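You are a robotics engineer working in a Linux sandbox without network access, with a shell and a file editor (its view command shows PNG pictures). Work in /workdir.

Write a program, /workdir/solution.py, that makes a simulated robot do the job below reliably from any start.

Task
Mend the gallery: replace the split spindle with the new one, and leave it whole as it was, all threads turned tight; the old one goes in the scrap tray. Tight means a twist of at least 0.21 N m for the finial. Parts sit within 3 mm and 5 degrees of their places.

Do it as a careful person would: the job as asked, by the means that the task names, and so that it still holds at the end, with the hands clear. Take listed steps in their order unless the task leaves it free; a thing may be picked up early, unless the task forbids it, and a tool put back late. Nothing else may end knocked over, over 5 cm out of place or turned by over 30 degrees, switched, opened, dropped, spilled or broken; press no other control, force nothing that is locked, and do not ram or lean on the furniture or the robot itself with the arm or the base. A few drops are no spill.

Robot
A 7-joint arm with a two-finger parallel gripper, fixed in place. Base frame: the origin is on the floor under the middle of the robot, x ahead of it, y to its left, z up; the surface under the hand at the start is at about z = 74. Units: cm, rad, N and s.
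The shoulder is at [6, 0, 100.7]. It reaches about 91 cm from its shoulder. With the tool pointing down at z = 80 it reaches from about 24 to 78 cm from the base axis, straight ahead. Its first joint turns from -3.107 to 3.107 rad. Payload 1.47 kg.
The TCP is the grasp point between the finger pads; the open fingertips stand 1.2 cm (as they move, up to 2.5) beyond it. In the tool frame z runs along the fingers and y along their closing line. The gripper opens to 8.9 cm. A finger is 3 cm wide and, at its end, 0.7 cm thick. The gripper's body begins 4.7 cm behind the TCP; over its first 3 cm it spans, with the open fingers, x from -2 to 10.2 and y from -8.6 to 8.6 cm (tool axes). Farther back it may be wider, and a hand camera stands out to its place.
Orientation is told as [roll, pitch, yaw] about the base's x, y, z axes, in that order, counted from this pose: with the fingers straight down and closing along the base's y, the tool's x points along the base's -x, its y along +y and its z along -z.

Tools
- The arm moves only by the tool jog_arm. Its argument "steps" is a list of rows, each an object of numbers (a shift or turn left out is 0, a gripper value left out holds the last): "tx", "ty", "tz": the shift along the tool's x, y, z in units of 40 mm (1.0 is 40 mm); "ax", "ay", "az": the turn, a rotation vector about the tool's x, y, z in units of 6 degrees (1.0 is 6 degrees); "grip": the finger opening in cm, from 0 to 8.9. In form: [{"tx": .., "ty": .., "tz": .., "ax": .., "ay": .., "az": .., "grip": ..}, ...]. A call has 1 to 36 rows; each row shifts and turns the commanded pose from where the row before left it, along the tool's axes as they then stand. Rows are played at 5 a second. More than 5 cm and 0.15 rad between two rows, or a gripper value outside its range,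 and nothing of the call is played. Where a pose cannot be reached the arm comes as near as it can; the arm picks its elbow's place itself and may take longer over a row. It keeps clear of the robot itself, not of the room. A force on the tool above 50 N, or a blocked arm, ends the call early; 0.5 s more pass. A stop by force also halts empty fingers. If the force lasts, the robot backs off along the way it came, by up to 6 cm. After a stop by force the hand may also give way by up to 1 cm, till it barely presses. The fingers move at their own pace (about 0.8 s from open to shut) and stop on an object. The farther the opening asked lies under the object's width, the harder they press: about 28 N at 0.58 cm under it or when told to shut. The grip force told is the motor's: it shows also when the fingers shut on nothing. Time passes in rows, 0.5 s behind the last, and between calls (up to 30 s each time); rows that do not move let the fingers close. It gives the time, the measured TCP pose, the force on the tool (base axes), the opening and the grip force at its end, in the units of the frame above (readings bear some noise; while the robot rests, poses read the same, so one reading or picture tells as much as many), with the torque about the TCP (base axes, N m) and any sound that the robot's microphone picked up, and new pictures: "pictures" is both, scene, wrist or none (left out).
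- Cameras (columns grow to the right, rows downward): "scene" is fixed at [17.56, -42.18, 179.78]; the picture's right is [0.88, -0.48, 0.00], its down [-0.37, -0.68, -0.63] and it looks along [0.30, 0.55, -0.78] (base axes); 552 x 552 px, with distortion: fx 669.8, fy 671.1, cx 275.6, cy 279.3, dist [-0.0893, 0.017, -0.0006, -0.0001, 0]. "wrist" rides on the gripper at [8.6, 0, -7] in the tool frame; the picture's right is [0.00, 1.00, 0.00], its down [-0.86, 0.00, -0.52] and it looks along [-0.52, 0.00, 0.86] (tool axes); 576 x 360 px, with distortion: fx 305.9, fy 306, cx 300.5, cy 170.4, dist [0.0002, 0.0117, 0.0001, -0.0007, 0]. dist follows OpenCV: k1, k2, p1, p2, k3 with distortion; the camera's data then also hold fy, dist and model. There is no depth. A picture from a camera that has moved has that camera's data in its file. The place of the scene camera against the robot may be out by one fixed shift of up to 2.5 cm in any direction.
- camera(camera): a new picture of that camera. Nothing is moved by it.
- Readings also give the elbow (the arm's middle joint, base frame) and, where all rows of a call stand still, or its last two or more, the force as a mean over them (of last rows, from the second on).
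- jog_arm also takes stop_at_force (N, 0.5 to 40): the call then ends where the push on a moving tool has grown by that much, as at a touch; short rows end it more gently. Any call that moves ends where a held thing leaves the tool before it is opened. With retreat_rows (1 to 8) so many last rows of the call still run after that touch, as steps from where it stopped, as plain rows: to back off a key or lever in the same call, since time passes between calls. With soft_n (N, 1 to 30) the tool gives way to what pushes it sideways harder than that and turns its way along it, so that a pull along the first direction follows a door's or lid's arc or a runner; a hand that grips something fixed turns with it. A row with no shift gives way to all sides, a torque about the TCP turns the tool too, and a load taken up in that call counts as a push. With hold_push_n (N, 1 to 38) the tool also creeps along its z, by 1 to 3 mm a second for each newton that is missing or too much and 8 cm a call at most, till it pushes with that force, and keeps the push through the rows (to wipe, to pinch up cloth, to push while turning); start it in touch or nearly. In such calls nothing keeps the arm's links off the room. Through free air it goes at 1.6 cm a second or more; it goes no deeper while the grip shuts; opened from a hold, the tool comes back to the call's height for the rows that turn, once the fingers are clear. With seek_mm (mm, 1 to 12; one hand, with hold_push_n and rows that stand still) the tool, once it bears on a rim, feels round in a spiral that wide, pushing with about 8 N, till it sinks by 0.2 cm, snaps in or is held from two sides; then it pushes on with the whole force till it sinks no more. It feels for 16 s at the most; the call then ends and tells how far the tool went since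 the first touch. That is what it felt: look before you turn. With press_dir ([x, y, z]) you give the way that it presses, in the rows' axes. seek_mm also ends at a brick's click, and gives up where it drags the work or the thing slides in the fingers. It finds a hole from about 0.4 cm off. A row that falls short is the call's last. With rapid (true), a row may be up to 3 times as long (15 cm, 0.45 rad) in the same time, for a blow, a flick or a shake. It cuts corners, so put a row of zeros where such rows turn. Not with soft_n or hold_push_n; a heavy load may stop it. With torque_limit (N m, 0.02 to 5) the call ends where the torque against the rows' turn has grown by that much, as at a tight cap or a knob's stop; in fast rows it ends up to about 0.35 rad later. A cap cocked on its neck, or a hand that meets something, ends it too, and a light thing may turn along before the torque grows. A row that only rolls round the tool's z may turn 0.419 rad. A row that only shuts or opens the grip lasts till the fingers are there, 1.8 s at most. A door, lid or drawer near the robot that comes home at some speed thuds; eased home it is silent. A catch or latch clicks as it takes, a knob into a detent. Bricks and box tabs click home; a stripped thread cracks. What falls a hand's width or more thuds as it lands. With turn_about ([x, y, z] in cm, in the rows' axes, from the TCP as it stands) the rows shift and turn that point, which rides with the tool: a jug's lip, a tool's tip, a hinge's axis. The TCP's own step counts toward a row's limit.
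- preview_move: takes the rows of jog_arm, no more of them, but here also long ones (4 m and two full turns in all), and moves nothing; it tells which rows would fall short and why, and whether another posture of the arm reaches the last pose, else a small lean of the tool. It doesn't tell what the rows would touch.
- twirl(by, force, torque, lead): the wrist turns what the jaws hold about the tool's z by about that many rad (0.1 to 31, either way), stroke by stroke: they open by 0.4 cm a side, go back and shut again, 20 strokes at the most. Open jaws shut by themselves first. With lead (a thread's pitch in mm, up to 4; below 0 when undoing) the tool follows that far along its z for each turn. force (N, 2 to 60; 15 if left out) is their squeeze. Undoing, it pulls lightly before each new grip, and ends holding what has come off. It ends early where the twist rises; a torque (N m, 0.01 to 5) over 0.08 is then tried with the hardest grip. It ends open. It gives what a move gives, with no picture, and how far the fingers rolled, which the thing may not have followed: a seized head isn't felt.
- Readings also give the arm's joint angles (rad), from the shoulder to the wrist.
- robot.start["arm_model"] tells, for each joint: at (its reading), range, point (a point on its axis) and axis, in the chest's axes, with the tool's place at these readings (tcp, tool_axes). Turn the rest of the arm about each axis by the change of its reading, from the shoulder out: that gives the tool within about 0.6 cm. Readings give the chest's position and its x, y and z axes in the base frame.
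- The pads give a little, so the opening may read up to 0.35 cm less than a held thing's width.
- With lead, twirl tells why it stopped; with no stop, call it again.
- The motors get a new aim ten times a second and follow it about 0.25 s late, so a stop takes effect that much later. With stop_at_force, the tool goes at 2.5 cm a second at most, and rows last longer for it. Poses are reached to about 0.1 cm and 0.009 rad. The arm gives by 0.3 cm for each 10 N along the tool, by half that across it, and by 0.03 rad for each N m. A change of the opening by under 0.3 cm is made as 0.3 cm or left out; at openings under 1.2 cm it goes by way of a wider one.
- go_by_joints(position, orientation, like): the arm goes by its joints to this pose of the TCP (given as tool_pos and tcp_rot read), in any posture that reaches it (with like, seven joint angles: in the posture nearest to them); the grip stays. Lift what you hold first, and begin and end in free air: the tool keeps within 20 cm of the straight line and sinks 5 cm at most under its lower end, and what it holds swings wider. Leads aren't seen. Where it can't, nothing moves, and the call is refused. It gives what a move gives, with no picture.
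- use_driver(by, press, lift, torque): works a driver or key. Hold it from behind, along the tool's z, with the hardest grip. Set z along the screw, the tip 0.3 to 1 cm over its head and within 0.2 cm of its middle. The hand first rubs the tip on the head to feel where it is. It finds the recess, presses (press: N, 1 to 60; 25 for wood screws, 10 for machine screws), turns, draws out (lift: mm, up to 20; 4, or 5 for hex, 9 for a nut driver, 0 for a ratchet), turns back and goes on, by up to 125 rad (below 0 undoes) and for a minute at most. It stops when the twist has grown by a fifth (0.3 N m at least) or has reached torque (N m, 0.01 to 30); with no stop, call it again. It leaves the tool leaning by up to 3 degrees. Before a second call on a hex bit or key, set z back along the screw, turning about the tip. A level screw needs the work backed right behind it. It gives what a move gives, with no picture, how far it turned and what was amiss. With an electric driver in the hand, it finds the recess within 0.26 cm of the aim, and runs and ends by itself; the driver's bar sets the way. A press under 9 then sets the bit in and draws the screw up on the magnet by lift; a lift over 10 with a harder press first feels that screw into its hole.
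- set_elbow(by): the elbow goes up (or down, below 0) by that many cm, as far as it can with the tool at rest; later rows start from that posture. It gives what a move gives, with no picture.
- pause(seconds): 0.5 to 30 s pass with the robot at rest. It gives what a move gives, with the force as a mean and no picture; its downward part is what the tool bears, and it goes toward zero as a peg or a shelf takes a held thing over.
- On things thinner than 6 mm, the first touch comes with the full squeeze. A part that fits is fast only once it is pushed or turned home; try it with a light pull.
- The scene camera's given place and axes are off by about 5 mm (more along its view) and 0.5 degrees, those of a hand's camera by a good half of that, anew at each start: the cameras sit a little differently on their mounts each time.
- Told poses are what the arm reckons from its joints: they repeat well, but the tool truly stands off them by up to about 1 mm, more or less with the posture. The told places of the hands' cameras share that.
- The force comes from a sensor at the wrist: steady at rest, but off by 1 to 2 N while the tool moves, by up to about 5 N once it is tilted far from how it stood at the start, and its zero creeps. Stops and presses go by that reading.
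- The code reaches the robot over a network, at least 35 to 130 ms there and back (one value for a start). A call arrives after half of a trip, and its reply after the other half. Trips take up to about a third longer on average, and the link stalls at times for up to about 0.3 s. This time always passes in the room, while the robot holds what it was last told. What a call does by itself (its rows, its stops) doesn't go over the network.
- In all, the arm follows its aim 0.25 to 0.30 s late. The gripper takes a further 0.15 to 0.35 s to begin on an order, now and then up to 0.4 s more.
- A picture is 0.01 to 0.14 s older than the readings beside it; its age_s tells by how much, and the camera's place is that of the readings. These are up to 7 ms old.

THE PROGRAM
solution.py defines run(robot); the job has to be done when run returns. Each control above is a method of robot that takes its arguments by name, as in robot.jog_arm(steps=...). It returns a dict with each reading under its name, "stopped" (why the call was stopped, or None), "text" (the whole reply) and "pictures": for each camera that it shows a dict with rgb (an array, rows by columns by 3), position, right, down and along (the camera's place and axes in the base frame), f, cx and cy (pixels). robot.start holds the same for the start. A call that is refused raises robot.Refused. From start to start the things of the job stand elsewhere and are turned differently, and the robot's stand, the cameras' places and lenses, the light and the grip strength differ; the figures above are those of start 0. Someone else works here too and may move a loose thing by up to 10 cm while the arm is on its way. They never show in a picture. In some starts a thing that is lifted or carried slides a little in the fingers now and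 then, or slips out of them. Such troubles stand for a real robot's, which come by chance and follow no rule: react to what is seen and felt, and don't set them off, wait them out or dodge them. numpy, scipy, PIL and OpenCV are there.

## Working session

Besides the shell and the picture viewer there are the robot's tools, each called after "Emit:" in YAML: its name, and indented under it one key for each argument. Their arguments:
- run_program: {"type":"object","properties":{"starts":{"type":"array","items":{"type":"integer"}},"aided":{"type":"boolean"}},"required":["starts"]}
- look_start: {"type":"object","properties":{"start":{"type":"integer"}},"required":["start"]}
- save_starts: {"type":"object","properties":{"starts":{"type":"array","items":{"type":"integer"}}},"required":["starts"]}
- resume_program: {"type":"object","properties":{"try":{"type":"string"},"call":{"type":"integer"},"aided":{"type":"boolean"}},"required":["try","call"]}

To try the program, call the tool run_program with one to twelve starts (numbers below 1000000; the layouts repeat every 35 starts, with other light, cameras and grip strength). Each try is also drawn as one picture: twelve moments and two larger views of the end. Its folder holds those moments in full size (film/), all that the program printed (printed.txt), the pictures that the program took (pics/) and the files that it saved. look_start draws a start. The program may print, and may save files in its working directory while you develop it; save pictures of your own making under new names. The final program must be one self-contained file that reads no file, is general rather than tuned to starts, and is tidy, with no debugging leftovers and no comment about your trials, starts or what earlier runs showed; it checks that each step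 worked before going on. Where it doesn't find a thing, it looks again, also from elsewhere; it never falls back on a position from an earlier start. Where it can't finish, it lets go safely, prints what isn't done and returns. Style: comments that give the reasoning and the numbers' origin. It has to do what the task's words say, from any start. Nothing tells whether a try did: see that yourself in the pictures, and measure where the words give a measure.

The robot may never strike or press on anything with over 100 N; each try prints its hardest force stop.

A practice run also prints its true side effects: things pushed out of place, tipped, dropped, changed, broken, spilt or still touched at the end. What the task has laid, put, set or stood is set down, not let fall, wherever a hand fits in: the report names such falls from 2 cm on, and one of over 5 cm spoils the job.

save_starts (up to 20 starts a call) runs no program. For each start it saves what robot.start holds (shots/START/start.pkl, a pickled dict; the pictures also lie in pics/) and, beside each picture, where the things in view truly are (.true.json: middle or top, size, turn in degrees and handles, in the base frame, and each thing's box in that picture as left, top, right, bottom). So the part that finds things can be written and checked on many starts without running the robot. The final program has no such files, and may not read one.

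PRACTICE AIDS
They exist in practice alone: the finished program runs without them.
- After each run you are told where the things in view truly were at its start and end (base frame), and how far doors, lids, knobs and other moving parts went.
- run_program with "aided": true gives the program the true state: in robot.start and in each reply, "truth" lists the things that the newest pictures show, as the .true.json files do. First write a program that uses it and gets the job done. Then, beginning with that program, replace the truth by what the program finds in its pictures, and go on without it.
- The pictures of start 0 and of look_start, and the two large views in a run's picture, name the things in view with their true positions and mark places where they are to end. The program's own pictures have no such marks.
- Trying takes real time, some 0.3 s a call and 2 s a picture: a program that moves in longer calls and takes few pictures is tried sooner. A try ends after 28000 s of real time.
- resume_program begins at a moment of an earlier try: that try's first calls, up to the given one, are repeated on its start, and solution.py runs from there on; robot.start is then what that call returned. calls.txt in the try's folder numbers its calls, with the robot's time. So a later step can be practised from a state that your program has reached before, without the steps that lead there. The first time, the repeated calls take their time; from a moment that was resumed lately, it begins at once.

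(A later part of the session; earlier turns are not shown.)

View /tmp/m1.png

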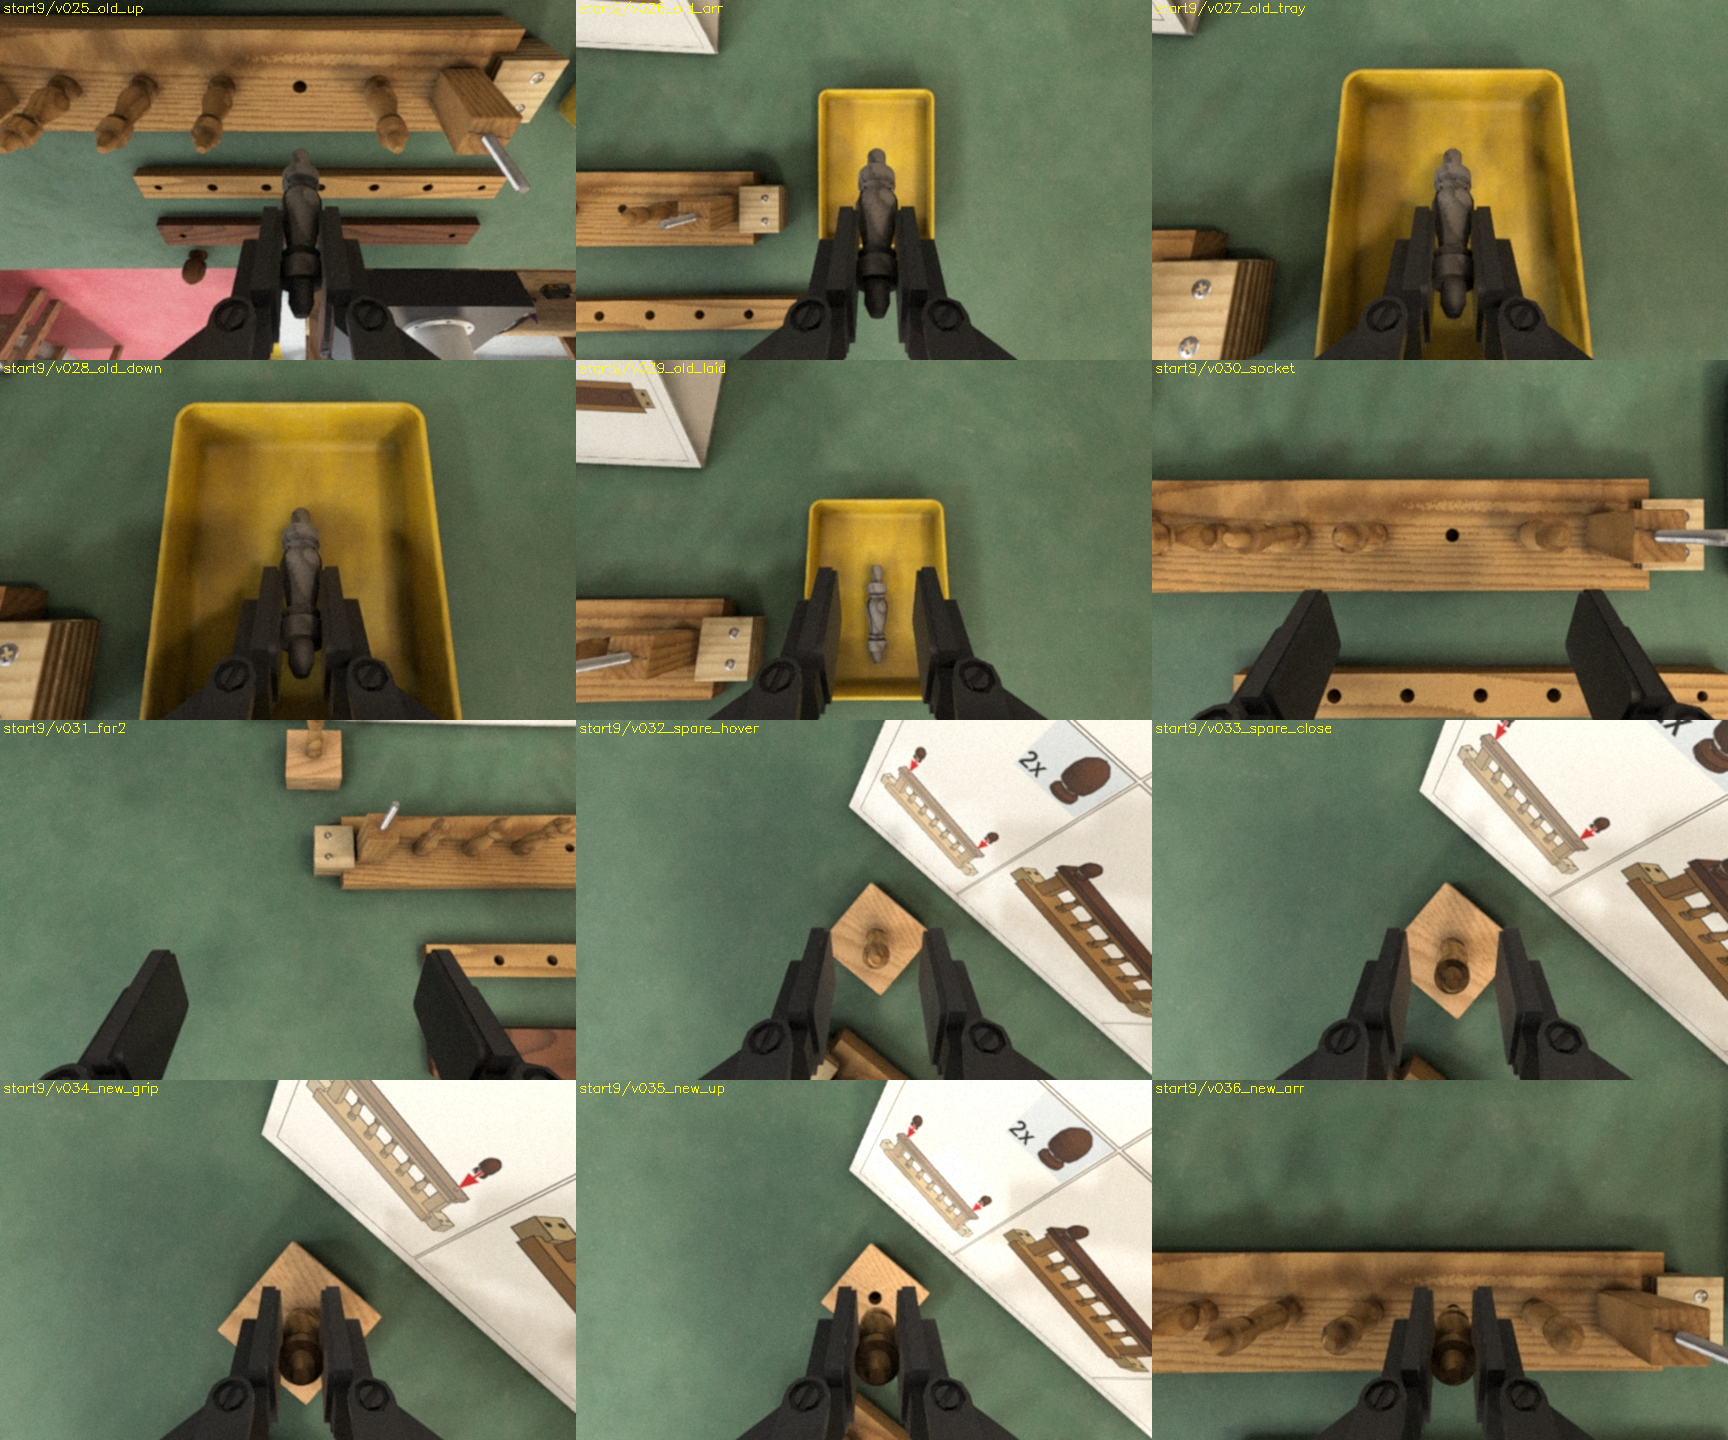

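View /tmp/m.png

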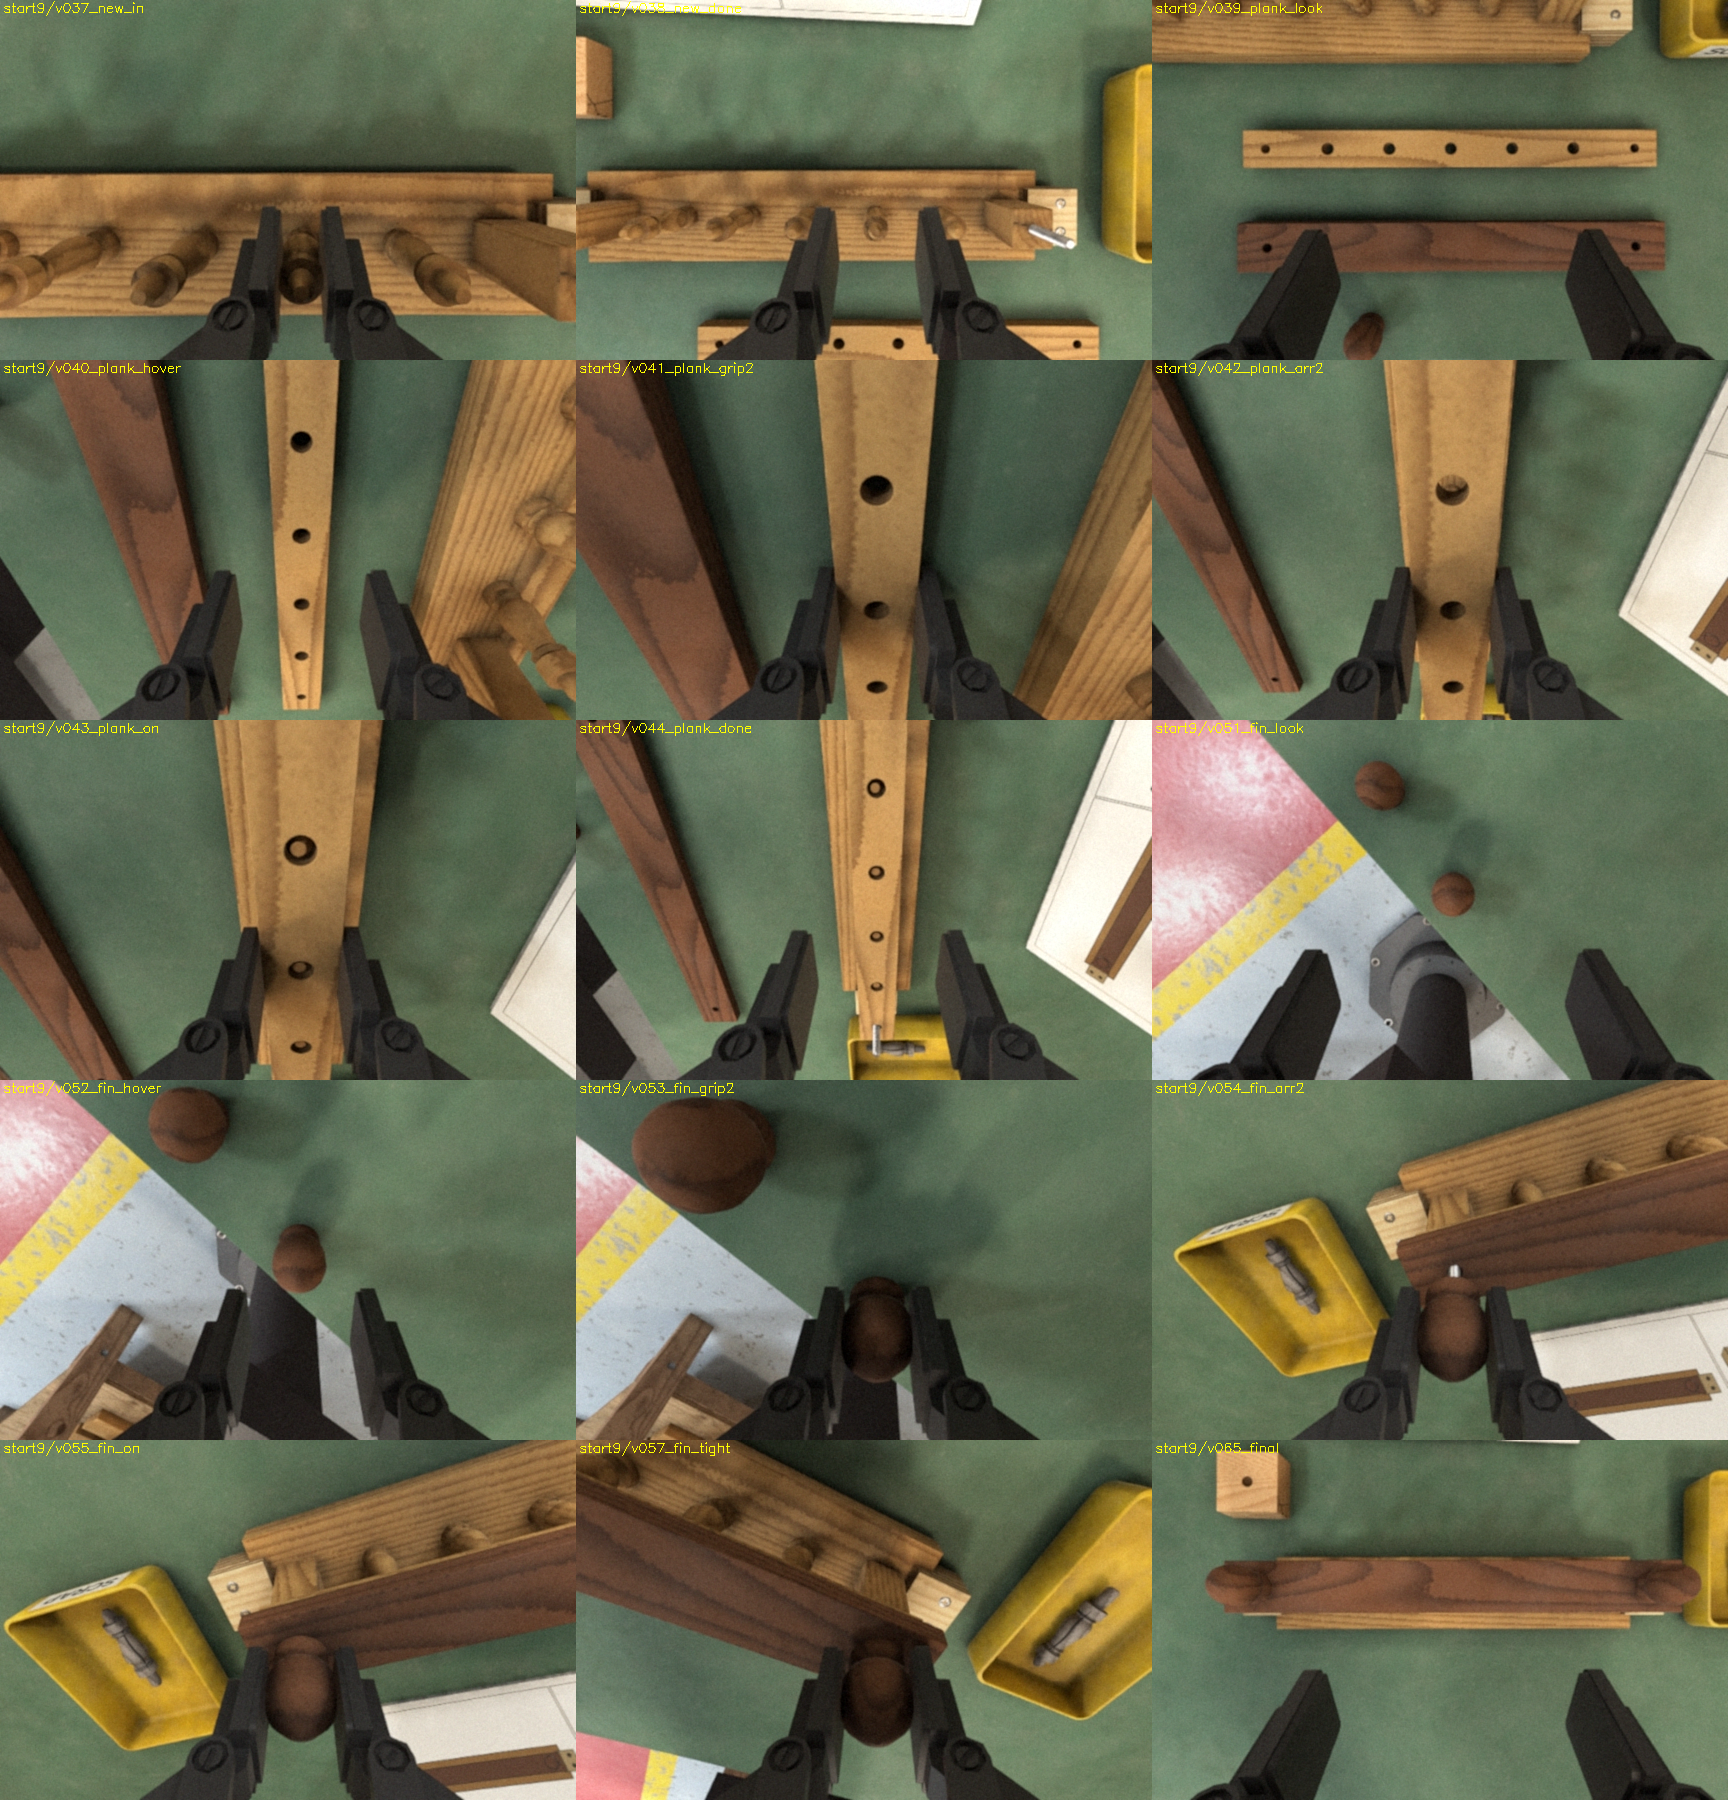

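```bash
cd /workdir; grep -E "^(hold|joints|go) " runs/011_start9/printed.txt | cut -c1-150 | head -90; python3 - <<'E'
import pickle
st=pickle.load(open('shots/0/start.pkl','rb'))
print(st.keys()); print(st['arm_model'])
E
```

```text
joints 4.7 [44.49, 30.99, 105.51] err [ 0.01 -0.01 -0.05] [ 0.002  0.    -0.001] F [-0.2, -0.5, 0.5] M [0.04, 0.0, 0.04] gap 8.9 0.0 
hold 5.8 [44.48, 30.98, 105.54] err [-0.   -0.02 -0.02] [0.002 0.    0.001] F [-0.5, -0.5, 0.5] M [0.04, -0.03, 0.04] gap 8.9 0.1 
joints 7.6 [45.33, 52.97, 94.05] err [ 0.02 -0.03 -0.01] [ 0.005  0.001 -0.005] F [-0.5, -0.3, 0.5] M [0.01, -0.01, 0.04] gap 8.9 0.0 
hold 8.6 [45.33, 53.01, 94.02] err [ 0.02  0.01 -0.04] [ 0.006  0.    -0.003] F [-0.7, -0.4, 0.8] M [0.02, 0.0, 0.05] gap 8.9 0.1 
joints 10.5 [52.32, 30.96, 96.6] err [-0.05 -0.04  0.03] [ 0.004  0.002 -0.   ] F [-0.5, -0.4, 0.2] M [0.02, -0.05, 0.03] gap 8.9 0.0 
hold 11.5 [52.35, 31.01, 96.61] err [-0.02  0.01  0.04] [ 0.003  0.002 -0.001] F [-0.6, -0.2, 0.2] M [0.0, -0.07, 0.02] gap 8.9 0.1 
joints 14.8 [58.03, 28.87, 96.53] err [ 0.03 -0.01  0.03] [-0.002 -0.002 -0.   ] F [-0.3, -0.3, 0.1] M [0.04, -0.05, -0.01] gap 8.9 0.0 
hold 15.8 [58.01, 28.86, 96.51] err [ 0.01 -0.02  0.01] [-0.002 -0.002 -0.002] F [-0.2, -0.4, -0.1] M [0.07, -0.03, 0.0] gap 8.9 0.1 
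joints 20.2 [58.03, 33.14, 96.46] err [ 0.03  0.02 -0.04] [ 0.002  0.002 -0.004] F [-0.2, -0.4, 0.1] M [0.06, -0.03, 0.0] gap 8.9 0.0 
hold 21.2 [58.04, 33.13, 96.49] err [ 0.04  0.01 -0.01] [ 0.002 -0.    -0.004] F [-0.1, -0.6, 0.0] M [0.09, -0.02, 0.0] gap 8.9 0.1 
joints 24.5 [56.97, 15.67, 93.75] err [-0.01 -0.02  0.  ] [-0.     0.001  0.   ] F [-0.1, 0.1, 0.2] M [-0.02, -0.02, 0.0] gap 8.9 0.0 
hold 25.5 [56.98, 15.7, 93.76] err [0.   0.01 0.01] [-0.     0.001 -0.002] F [-0.2, -0.1, -0.1] M [0.01, -0.03, 0.0] gap 8.9 0.0 
joints 30.8 [58.0, 16.0, 92.35] err [0.   0.   0.05] [ 0.002  0.002 -0.003] F [-0.6, -0.2, 0.0] M [0.04, -0.09, 0.0] gap 4.22 0.1 
go 31.6 [58.02, 16.0, 91.3] err [0.02 0.   0.  ] [ 0.003  0.003 -0.002] F [-0.6, -0.2, 0.3] M [0.03, -0.09, 0.0] gap 4.22 0.0 
go 33.8 [57.98, 15.95, 87.28] err [-0.02 -0.05 -0.02] [ 0.001  0.004 -0.002] F [0.0, -0.2, 0.3] M [0.03, 0.0, 0.0] gap 4.22 0.0 
go 108.0 [57.93, 16.0, 90.77] err [-0.07  0.    0.42] [ 0.001 -0.003  0.002] F [-0.1, -0.2, -0.4] M [0.03, -0.01, 0.01] gap 2.72 21.0 
go 108.9 [58.0, 15.99, 92.41] err [ 0.   -0.01  0.41] [ 0.001 -0.003  0.002] F [0.0, -0.2, -0.3] M [0.03, 0.0, 0.01] gap 2.72 20.4 
joints 112.4 [31.93, 30.99, 92.02] err [-0.07 -0.01  0.02] [ 0.002 -0.001  0.002] F [0.1, -0.2, -0.3] M [0.03, 0.0, 0.01] gap 2.72 21.3 
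go 113.8 [31.96, 30.92, 78.43] err [-0.04 -0.08 -0.07] [ 0.002 -0.001  0.002] F [-0.5, -0.6, -0.4] M [0.09, -0.07, 0.01] gap 2.72 21.1 
go 115.5 [32.04, 30.99, 77.87] err [ 0.04 -0.01 -0.  ] [ 0.002 -0.001  0.002] F [-0.3, -0.3, 0.2] M [0.01, -0.03, 0.02] gap 2.72 20.6 ['stopped in row
go 117.7 [31.99, 30.96, 83.9] err [-0.01 -0.04  0.03] [ 0.002 -0.002  0.004] F [-0.4, -0.3, -0.1] M [0.05, -0.06, 0.01] gap 4.19 0.0 
go 119.5 [31.99, 30.99, 93.76] err [-0.01 -0.01  0.01] [ 0.004 -0.003  0.002] F [-0.3, 0.2, -0.2] M [-0.02, -0.04, 0.02] gap 8.83 0.1 
joints 121.5 [57.22, 45.26, 93.7] err [ 0.02 -0.03 -0.05] [-0.005  0.     0.001] F [-0.3, -0.4, 0.0] M [0.06, -0.05, 0.02] gap 8.83 0.1 
hold 122.5 [57.18, 45.27, 93.73] err [-0.02 -0.02 -0.02] [-0.004 -0.001  0.001] F [-0.4, -0.4, 0.1] M [0.05, -0.06, 0.01] gap 8.83 0.1 
joints 127.6 [58.05, 45.96, 92.33] err [ 0.05 -0.04  0.03] [ 0.002  0.    -0.005] F [-0.4, -0.3, 0.1] M [0.04, -0.06, 0.01] gap 4.16 0.1 
go 128.4 [57.98, 46.04, 91.33] err [-0.02  0.04  0.03] [ 0.003  0.001 -0.003] F [-0.6, -0.6, -0.2] M [0.09, -0.09, 0.01] gap 4.16 0.0 
go 130.6 [57.99, 46.01, 87.28] err [-0.01  0.01 -0.02] [ 0.004  0.003 -0.003] F [0.0, -0.3, 0.0] M [0.05, -0.01, 0.02] gap 4.16 0.0 
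go 203.2 [57.98, 46.01, 90.71] err [-0.02  0.01  0.36] [ 0.002 -0.002 -0.002] F [0.0, -0.5, -0.3] M [0.09, -0.02, 0.01] gap 2.72 21.1 
go 204.3 [57.95, 45.97, 92.32] err [-0.05 -0.03  0.32] [ 0.002  0.    -0.002] F [-0.1, -0.3, 0.1] M [0.06, -0.02, 0.01] gap 2.72 20.5 
joints 207.8 [32.98, 39.03, 91.99] err [-0.02  0.03 -0.01] [-0.002  0.001  0.003] F [0.1, 0.0, -0.3] M [0.01, 0.0, 0.01] gap 2.72 21.2 
go 209.2 [32.95, 39.0, 78.46] err [-0.05  0.   -0.04] [0.    0.    0.003] F [-0.1, -0.1, -0.1] M [0.02, -0.03, 0.01] gap 2.72 20.6 
go 210.9 [32.98, 39.02, 77.81] err [-0.02  0.02 -0.  ] [-0.002  0.001  0.003] F [-0.1, -0.2, 0.0] M [0.04, -0.03, 0.01] gap 2.72 20.5 ['stopped in row
go 213.1 [33.0, 39.03, 83.87] err [0.   0.03 0.06] [0.    0.    0.003] F [0.1, 0.0, -0.1] M [0.03, -0.01, 0.0] gap 4.19 0.0 
go 214.4 [32.97, 39.0, 92.0] err [-0.03  0.    0.  ] [0.    0.    0.003] F [-0.2, -0.2, -0.3] M [0.04, -0.04, 0.0] gap 6.02 0.2 
joints 217.2 [57.99, 31.07, 91.97] err [-0.01  0.07 -0.03] [ 0.002 -0.    -0.   ] F [-0.3, -0.3, -0.4] M [0.05, -0.05, 0.01] gap 6.02 0.1 
go 218.8 [58.03, 31.11, 88.36] err [0.03 0.11 0.11] [ 0.002 -0.    -0.   ] F [-0.4, -0.3, -0.4] M [0.06, -0.07, 0.01] gap 6.02 0.1 
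go 220.7 [58.02, 30.96, 85.3] err [ 0.02 -0.04  0.05] [ 0.002  0.002 -0.   ] F [0.0, -0.1, -0.2] M [0.02, -0.01, 0.01] gap 6.02 0.0 
go 226.3 [58.04, 31.0, 89.56] err [0.04 0.   0.06] [ 0.002  0.002 -0.   ] F [-0.3, 0.0, -1.3] M [0.02, -0.06, 0.01] gap 4.0 21.0 
go 228.2 [38.97, 23.98, 89.5] err [-0.03 -0.02  0.  ] [ 0.002  0.002 -0.   ] F [-0.2, 0.1, -1.4] M [0.0, -0.04, 0.01] gap 4.0 21.4 
go 229.4 [38.99, 23.99, 77.67] err [-0.01 -0.01  0.07] [ 0.002  0.002 -0.   ] F [-0.3, -0.2, -1.6] M [0.04, -0.04, 0.01] gap 4.0 20.9 
go 231.7 [39.0, 23.98, 76.53] err [ 0.   -0.02 -0.  ] [ 0.     0.002 -0.   ] F [-0.1, -0.3, -0.6] M [-0.05, 0.0, -0.01] gap 4.0 21.2 ['stopped in row 
go 234.3 [38.92, 23.94, 90.0] err [-0.08 -0.06  0.  ] [ 0.002 -0.    -0.   ] F [0.1, -0.3, 0.3] M [0.04, 0.0, 0.01] gap 5.95 0.0 
go 235.7 [38.96, 23.98, 94.06] err [-0.04 -0.02  0.06] [ 0.  0. -0.] F [-0.4, -0.1, -0.3] M [0.03, -0.07, 0.01] gap 8.9 0.0 
joints 239.0 [52.39, 31.02, 95.52] err [ 0.02  0.02 -0.05] [ 0.  0. -0.] F [-0.5, -0.4, 0.2] M [0.05, -0.05, 0.05] gap 8.9 0.2 
hold 240.1 [52.39, 31.0, 95.53] err [ 0.02  0.   -0.04] [ 0.  0. -0.] F [-0.4, -0.3, 0.3] M [0.03, -0.04, 0.04] gap 8.83 0.1 
joints 244.8 [57.99, 31.07, 91.96] err [-0.01  0.07 -0.04] [-0.002  0.    -0.001] F [-0.1, -0.4, -0.4] M [0.07, -0.03, 0.01] gap 4.96 0.0 
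go 245.8 [58.02, 30.99, 87.1] err [ 0.02 -0.01  0.05] [ 0.     0.    -0.003] F [-0.1, -0.4, 0.1] M [0.08, -0.03, 0.01] gap 4.96 0.1 
go 247.6 [58.03, 30.95, 84.04] err [ 0.03 -0.05 -0.01] [-0.001  0.    -0.003] F [-0.1, -0.3, -0.1] M [0.05, -0.03, 0.01] gap 4.96 0.0 
go 252.8 [58.01, 31.02, 89.53] err [0.01 0.02 0.03] [-0.001  0.    -0.003] F [-0.2, -0.1, -1.1] M [0.02, -0.03, 0.0] gap 3.01 21.1 
go 254.3 [46.97, 24.01, 89.54] err [-0.03  0.01  0.04] [-0.    -0.002 -0.003] F [0.0, -0.2, -0.6] M [0.03, 0.0, 0.01] gap 3.01 20.5 
go 255.5 [46.99, 23.99, 77.64] err [-0.01 -0.01  0.04] [-0.001  0.    -0.003] F [-0.1, -0.2, -1.1] M [0.03, -0.01, 0.02] gap 3.01 20.5 
go 257.6 [47.02, 24.05, 76.65] err [ 0.02  0.05 -0.  ] [-0.001  0.    -0.003] F [-0.1, 0.1, 0.2] M [-0.12, 0.03, -0.03] gap 3.01 21.3 ['stopped in row
go 260.2 [46.9, 24.02, 90.0] err [-0.1   0.02  0.  ] [-0.001  0.    -0.003] F [0.1, -0.1, -0.5] M [0.02, 0.01, 0.0] gap 4.96 0.1 
go 261.6 [46.98, 24.02, 94.03] err [-0.02  0.02  0.03] [-0.001  0.    -0.003] F [0.0, -0.2, -0.3] M [0.04, -0.02, 0.0] gap 8.9 0.0 
joints 264.9 [52.41, 31.01, 95.59] err [0.04 0.01 0.02] [-0.002 -0.001  0.001] F [-0.3, -0.3, 0.1] M [0.03, -0.04, 0.04] gap 8.9 0.1 
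hold 265.9 [52.41, 30.99, 95.6] err [ 0.04 -0.01  0.03] [-0.002 -0.001  0.003] F [-0.3, -0.3, 0.4] M [0.03, -0.02, 0.04] gap 8.9 0.1 
joints 269.4 [58.01, 26.02, 92.04] err [0.01 0.02 0.04] [ 0.002 -0.002  0.005] F [0.2, -0.1, -0.3] M [0.03, 0.02, 0.0] gap 3.36 0.1 
go 270.4 [58.06, 26.05, 85.38] err [0.06 0.05 0.08] [ 0.    -0.001  0.004] F [0.1, 0.2, 0.1] M [0.0, -0.01, 0.01] gap 3.36 0.0 
go 272.6 [57.98, 26.01, 81.23] err [-0.02  0.01 -0.07] [ 0.    -0.001  0.004] F [0.1, -0.1, -0.1] M [0.03, 0.01, 0.0] gap 3.36 0.1 
go 277.9 [58.02, 25.98, 89.39] err [ 0.02 -0.02  0.09] [ 0.    -0.001  0.004] F [0.1, 0.1, -0.5] M [0.0, 0.02, 0.0] gap 1.57 20.8 
go 279.0 [58.03, 25.99, 96.04] err [ 0.03 -0.01  0.04] [-0.     0.001  0.002] F [-0.2, 0.2, -0.9] M [-0.01, -0.01, 0.01] gap 1.57 21.3 
joints 281.2 [57.98, 0.98, 96.0] err [-0.02 -0.02  0.  ] [-0.     0.003  0.   ] F [-0.4, -0.3, 0.2] M [0.02, -0.04, 0.03] gap 1.57 21.1 
joints 282.9 [59.52, 1.04, 89.99] err [ 0.02  0.04 -0.01] [-0.001 -0.001 -0.001] F [-0.6, -0.3, 0.6] M [0.01, -0.01, 0.05] gap 1.57 21.1 
go 284.1 [59.52, 1.02, 79.86] err [ 0.02  0.02 -0.04] [-0.001 -0.001  0.001] F [-0.4, 0.0, 0.3] M [-0.02, -0.02, 0.02] gap 1.57 21.5 
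go 286.4 [59.46, 1.03, 78.0] err [-0.04  0.03  0.  ] [-0.002 -0.    -0.001] F [-0.8, -0.4, 0.7] M [0.03, -0.04, 0.06] gap 1.57 21.0 ['stopped in row 9
go 289.2 [59.5, 1.01, 90.05] err [0.   0.01 0.05] [-0.001 -0.    -0.002] F [-0.3, -0.6, 0.8] M [0.05, 0.01, 0.07] gap 3.04 0.0 
joints 293.2 [54.36, 26.03, 85.57] err [0.01 0.03 0.  ] [-0.    -0.004 -0.002] F [-0.4, -0.4, 0.1] M [0.04, -0.05, 0.04] gap 8.9 0.1 
hold 294.2 [54.37, 25.99, 85.55] err [ 0.02 -0.01 -0.02] [ 0.002 -0.004 -0.001] F [-0.4, -0.5, 0.1] M [0.06, -0.06, 0.05] gap 8.9 0.1 
go 295.5 [54.3, 25.95, 94.02] err [-0.05 -0.05  0.02] [ 0.002 -0.004 -0.001] F [-0.2, -0.3, 0.2] M [0.02, -0.02, 0.03] gap 8.9 0.1 
joints 298.2 [45.39, 52.92, 94.06] err [ 0.08 -0.08  0.  ] [ 0.003  0.001 -0.001] F [-0.6, -0.1, 0.6] M [-0.01, -0.02, 0.03] gap 8.9 0.1 
hold 299.9 [45.33, 53.02, 94.09] err [0.02 0.02 0.03] [ 0.003  0.001 -0.001] F [-0.4, -0.6, 0.4] M [0.05, -0.03, 0.08] gap 8.9 0.2 
joints 304.2 [69.09, 51.5, 93.96] err [-0.01  0.   -0.04] [-0.001 -0.001 -0.001] F [-0.4, -0.2, -0.2] M [0.02, -0.09, 0.0] gap 3.55 0.1 
go 305.3 [69.08, 51.5, 88.47] err [-0.02  0.   -0.03] [-0.    -0.002 -0.002] F [0.0, 0.1, 0.4] M [-0.05, 0.0, 0.0] gap 3.55 0.1 
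hold 306.3 [69.07, 51.5, 88.48] err [-0.03  0.   -0.02] [-0.001 -0.001 -0.001] F [-0.2, 0.0, 0.2] M [-0.02, -0.03, -0.01] gap 3.55 0.0 
go 307.3 [69.03, 51.46, 84.34] err [-0.07 -0.04 -0.16] [-0.004  0.002 -0.001] F [-0.4, -0.2, -0.8] M [0.01, -0.07, -0.01] gap 3.55 0.2 
hold 308.4 [69.1, 51.49, 84.48] err [ 0.   -0.01 -0.02] [-0.002 -0.001 -0.001] F [-0.5, 0.2, -0.1] M [-0.04, -0.09, -0.03] gap 3.55 0.1 
go 310.2 [69.07, 51.48, 81.44] err [-0.03 -0.02 -0.06] [-0.002 -0.001 -0.001] F [-0.3, 0.0, 0.2] M [-0.02, -0.05, -0.01] gap 3.55 0.2 
go 315.3 [69.14, 51.51, 89.43] err [ 0.04  0.01 -0.07] [-0.002 -0.001 -0.001] F [-0.2, 0.2, -0.3] M [-0.03, -0.06, -0.03] gap 1.63 20.9 
go 316.6 [66.72, 49.6, 93.4] err [-0.06 -0.   -0.1 ] [-0.002 -0.001 -0.001] F [-0.6, 0.1, 0.3] M [-0.04, -0.07, -0.03] gap 1.63 20.7 
joints 318.5 [58.0, 26.02, 92.99] err [ 0.    0.02 -0.01] [-0.002 -0.003  0.001] F [-0.4, -0.2, -0.1] M [0.01, -0.06, 0.03] gap 1.63 20.9 
go 319.8 [58.02, 26.04, 84.28] err [ 0.02  0.04 -0.02] [-0.002 -0.003 -0.   ] F [-0.5, -0.3, 0.1] M [0.03, -0.07, 0.04] gap 1.63 20.5 
hold 320.8 [57.98, 26.04, 84.26] err [-0.02  0.04 -0.04] [-0.002 -0.002  0.001] F [-0.1, -0.3, 0.3] M [0.02, 0.01, 0.03] gap 1.63 20.7 
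go 325.3 [57.98, 26.04, 81.25] err [-0.02  0.04 -0.  ] [-0.002 -0.002  0.001] F [-0.4, -0.3, 0.5] M [0.01, -0.04, 0.03] gap 1.63 20.7 ['stopped in row
go 327.9 [57.98, 25.94, 90.18] err [-0.02 -0.06 -0.07] [-0.002 -0.002  0.001] F [-0.8, -0.1, 0.2] M [0.0, -0.09, 0.02] gap 3.23 0.0 
joints 331.4 [41.34, 23.99, 89.53] err [-0.05 -0.01 -0.04] [-0.004  0.    -0.003] F [-0.3, -0.1, 0.2] M [0.0, -0.03, 0.02] gap 8.9 0.2 
hold 332.4 [41.39, 24.03, 89.56] err [ 0.    0.03 -0.01] [-0.004  0.    -0.001] F [-0.2, 0.3, 0.3] M [-0.06, -0.02, -0.01] gap 8.9 0.1 
go 333.8 [41.39, 23.98, 92.02] err [ 0.   -0.02  0.02] [-0.004  0.    -0.001] F [-0.1, -0.1, 0.1] M [-0.02, -0.02, 0.02] gap 4.96 0.0 
joints 337.4 [47.04, 24.09, 92.03] err [ 0.04 -0.01  0.03] [-0.    -0.005 -0.   ] F [-0.5, 0.1, -0.2] M [-0.01, -0.08, 0.0] gap 4.96 0.1 
go 338.6 [46.96, 24.11, 82.05] err [-0.04  0.01  0.05] [-0.    -0.005 -0.001] F [-0.1, 0.2, 0.1] M [-0.02, -0.03, 0.01] gap 4.96 0.0 
hold 339.6 [46.93, 24.07, 82.04] err [-0.07 -0.03  0.04] [-0.    -0.005 -0.001] F [-0.2, 0.1, -0.4] M [-0.02, -0.04, 0.0] gap 4.96 0.2 
dict_keys(['stopped', 'text', 't', 'tool_pos', 'tcp_rot', 'ft_force', 'moment', 'finger_gap', 'grip_force', 'joint angles', 'elbow', 'chest position', 'chest axes', 'pictures', 'arm_model'])
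{'at': [0.80372, -0.19932, -0.00332, 1.88443, -0.00227, 1.45508, -2.33543], 'range': [[-3.05433, 3.05433], [-2.02458, 2.05949], [-3.05433, 3.05433], [-0.05236, 3.15905], [-3.05433, 3.05433], [-1.65806, 3.10669], [-3.05433, 3.05433]], 'point': [[6.0, 0.0, 0.0], [6.0, 0.0, 0.0], [1.97, -4.18, 28.72], [5.56, -0.48, 29.76], [29.87, 24.57, 33.55], [29.87, 24.57, 33.55], [35.18, 30.02, 23.86]], 'axis': [[0.0, 0.0, 1.0], [-0.7199, 0.694, 0.0], [-0.1374, -0.1425, 0.9802], [-0.7177, 0.6964, 0.0007], [0.6918, 0.7131, -0.1141], [-0.7179, 0.6962, -0.0015], [0.002, -0.0001, -1.0]], 'slides': [False, False, False, False, False, False, False], 'tcp': [35.21, 30.02, 8.88], 'tool_axes': [[-1.0, 0.0054, -0.002], [0.0054, 1.0, -0.0001], [0.002, -0.0001, -1.0]]}
```

```bash
cd /workdir; python3 - <<'E'
import pickle,json,numpy as np
for s in range(35):
    st=pickle.load(open(f'shots/{s}/start.pkl','rb'))
    th=json.load(open(f'shots/{s}/pics/000_scene.true.json'))['things']+json.load(open(f'shots/{s}/pics/000_wrist.true.json'))['things']
    cap=[t for t in th if t['name']=='capping'][0]
    c=np.array(cap['centre']); a=np.radians(cap['yaw']); u=np.array([np.cos(a),np.sin(a),0]); v=np.array([-u[1],u[0],0])
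    sp=[t for t in th if t['name']=='spindle' and abs(t['centre'][2]-78.7)<0.05]
    sh=np.array([6,0,0])-c
    lf=[t for t in th if t['name']=='leaflet']
    f=lambda p:(round((np.array(p)-c)@u,1),round((np.array(p)-c)@v,1))
    print(s,c[:2],cap['yaw'],'shoulder uv',round(sh@u,1),round(sh@v,1),'spare',f(sp[0]['centre']) if sp else None,'r',round(np.hypot(sp[0]['centre'][0]-6,sp[0]['centre'][1]),1) if sp else None,'leaf',(f(lf[0]['centre']),lf[0]['yaw']-cap['yaw']) if lf else None,'tcp',st['tool_pos'],st['tcp_rot'][2], sorted(set(t['name'] for t in th)-{'spindle','finial','capping','top rail','leaflet','split spindle','scrap tray'}))
E
cd dev; python3 topdown.py >/dev/null
```

```text
0 [53. 31.] -90.0 shoulder uv 31.0 -47.0 spare (np.float64(-20.5), np.float64(7.9)) r 75.3 leaf None tcp [35.24, 30.02, 109.58] -0.005 []
1 [53. 36.] -90.0 shoulder uv 36.0 -47.0 spare (np.float64(-17.7), np.float64(7.7)) r 76.7 leaf None tcp [21.48, 48.21, 109.54] -0.002 []
2 [66.5 -8.5] -135.0 shoulder uv 36.8 -48.8 spare (np.float64(-22.6), np.float64(5.7)) r 80.6 leaf None tcp [47.41, -17.9, 109.78] 0.0 []
3 [48. 31.] -90.0 shoulder uv 31.0 -42.0 spare (np.float64(-24.4), np.float64(-7.4)) r 65.3 leaf None tcp [41.82, 7.09, 106.86] 0.0 []
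4 [53. 26.] -90.0 shoulder uv 26.0 -47.0 spare (np.float64(-28.2), np.float64(-6.2)) r 67.8 leaf None tcp [33.95, 13.72, 111.46] 0.002 []
5 [58. 36.] -90.0 shoulder uv 36.0 -52.0 spare (np.float64(-25.8), np.float64(2.5)) r 82.4 leaf None tcp [36.16, 28.87, 108.29] -0.002 []
6 [53. 36.] -90.0 shoulder uv 36.0 -47.0 spare (np.float64(-20.3), np.float64(9.6)) r 79.8 leaf None tcp [38.9, -4.79, 113.26] 0.0 []
7 [66.5 -8.5] -135.0 shoulder uv 36.8 -48.8 spare (np.float64(-30.4), np.float64(-2.8)) r 81.4 leaf None tcp [35.45, -37.28, 115.44] 0.0 []
8 [58. 31.] -90.0 shoulder uv 31.0 -52.0 spare (np.float64(-27.3), np.float64(-4.2)) r 75.4 leaf None tcp [36.16, 16.52, 114.51] -0.002 []
9 [58. 31.] -90.0 shoulder uv 31.0 -52.0 spare (np.float64(-20.5), np.float64(11.1)) r 81.4 leaf None tcp [40.24, 5.12, 111.4] 0.0 []
10 [ 52.3 -22.6] -135.0 shoulder uv 16.8 -48.7 spare (np.float64(-26.7), np.float64(-10.8)) r 57.6 leaf ((np.float64(-7.5), np.float64(28.7)), -9.0) tcp [46.36, -23.17, 106.8] 0.0 []
11 [48. 36.] -90.0 shoulder uv 36.0 -42.0 spare (np.float64(-28.0), np.float64(9.6)) r 82.2 leaf None tcp [38.97, 2.83, 110.85] 0.0 []
12 [63. 21.] -90.0 shoulder uv 21.0 -57.0 spare (np.float64(-31.0), np.float64(-1.3)) r 76.2 leaf None tcp [40.8, 21.78, 107.22] 0.0 []
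13 [58. 36.] -90.0 shoulder uv 36.0 -52.0 spare (np.float64(-14.7), np.float64(-11.2)) r 65.1 leaf None tcp [44.36, 5.71, 108.05] 0.0 []
14 [58. 36.] -90.0 shoulder uv 36.0 -52.0 spare (np.float64(-20.2), np.float64(-7.7)) r 71.6 leaf None tcp [40.21, 21.73, 107.66] -0.002 []
15 [48. 31.] -90.0 shoulder uv 31.0 -42.0 spare (np.float64(-29.2), np.float64(-1.1)) r 72.8 leaf None tcp [26.41, 38.67, 109.7] 0.0 []
16 [48. 31.] -90.0 shoulder uv 31.0 -42.0 spare (np.float64(-25.7), np.float64(4.9)) r 73.6 leaf None tcp [41.03, -8.89, 105.38] 0.002 []
17 [48. 21.] -90.0 shoulder uv 21.0 -42.0 spare (np.float64(-30.4), np.float64(-8.2)) r 61.5 leaf None tcp [39.57, 24.02, 110.82] 0.0 []
18 [58. 31.] -90.0 shoulder uv 31.0 -52.0 spare (np.float64(-22.2), np.float64(8.8)) r 80.8 leaf None tcp [34.48, 30.85, 114.33] 0.0 []
19 [58. 21.] -90.0 shoulder uv 21.0 -52.0 spare (np.float64(-28.4), np.float64(5.5)) r 75.8 leaf None tcp [35.01, 23.44, 115.77] -0.002 []
20 [ 62.9 -26.2] -135.0 shoulder uv 21.7 -58.8 spare (np.float64(-26.9), np.float64(7.4)) r 82.0 leaf None tcp [41.24, -14.83, 114.65] 0.0 []
21 [53. 31.] -90.0 shoulder uv 31.0 -47.0 spare (np.float64(-24.9), np.float64(5.0)) r 76.3 leaf None tcp [21.05, 44.24, 105.85] 0.0 []
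22 [66.5 -8.5] -135.0 shoulder uv 36.8 -48.8 spare (np.float64(-17.0), np.float64(-10.7)) r 65.9 leaf None tcp [37.5, -0.01, 112.31] -0.002 []
23 [63. 31.] -90.0 shoulder uv 31.0 -57.0 spare (np.float64(-27.8), np.float64(4.9)) r 85.4 leaf None tcp [44.53, 7.25, 113.74] 0.0 []
24 [63. 31.] -90.0 shoulder uv 31.0 -57.0 spare (np.float64(-18.5), np.float64(8.4)) r 82.0 leaf None tcp [20.83, 36.93, 111.82] 0.0 []
25 [58. 36.] -90.0 shoulder uv 36.0 -52.0 spare (np.float64(-15.6), np.float64(-14.1)) r 64.0 leaf None tcp [44.85, 9.52, 110.09] -0.003 []
26 [48. 36.] -90.0 shoulder uv 36.0 -42.0 spare (np.float64(-16.1), np.float64(-11.8)) r 60.2 leaf None tcp [38.57, 6.66, 116.0] -0.003 []
27 [58. 36.] -90.0 shoulder uv 36.0 -52.0 spare (np.float64(-25.1), np.float64(-7.6)) r 75.5 leaf None tcp [32.69, 32.75, 114.72] 0.0 []
28 [68. 21.] -90.0 shoulder uv 21.0 -62.0 spare (np.float64(-26.8), np.float64(-4.2)) r 75.0 leaf None tcp [30.46, 41.7, 110.52] -0.002 []
29 [58. 31.] -90.0 shoulder uv 31.0 -52.0 spare (np.float64(-19.6), np.float64(-12.0)) r 64.5 leaf None tcp [44.72, 9.6, 113.7] -0.002 []
30 [58. 26.] -90.0 shoulder uv 26.0 -52.0 spare (np.float64(-25.3), np.float64(5.8)) r 77.3 leaf None tcp [30.63, -9.27, 115.83] -0.002 []
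31 [53. 26.] -90.0 shoulder uv 26.0 -47.0 spare (np.float64(-26.4), np.float64(-7.1)) r 65.9 leaf None tcp [40.8, -7.59, 105.63] 0.0 []
32 [48. 21.] -90.0 shoulder uv 21.0 -42.0 spare (np.float64(-25.2), np.float64(-7.2)) r 57.8 leaf None tcp [38.42, 25.77, 107.71] 0.0 ['spindle block']
33 [58. 26.] -90.0 shoulder uv 26.0 -52.0 spare (np.float64(-18.1), np.float64(-7.7)) r 62.5 leaf None tcp [38.77, 5.35, 115.13] 0.0 []
34 [58. 21.] -90.0 shoulder uv 21.0 -52.0 spare (np.float64(-16.4), np.float64(-7.5)) r 58.1 leaf None tcp [34.5, -10.96, 112.94] 0.0 []
```

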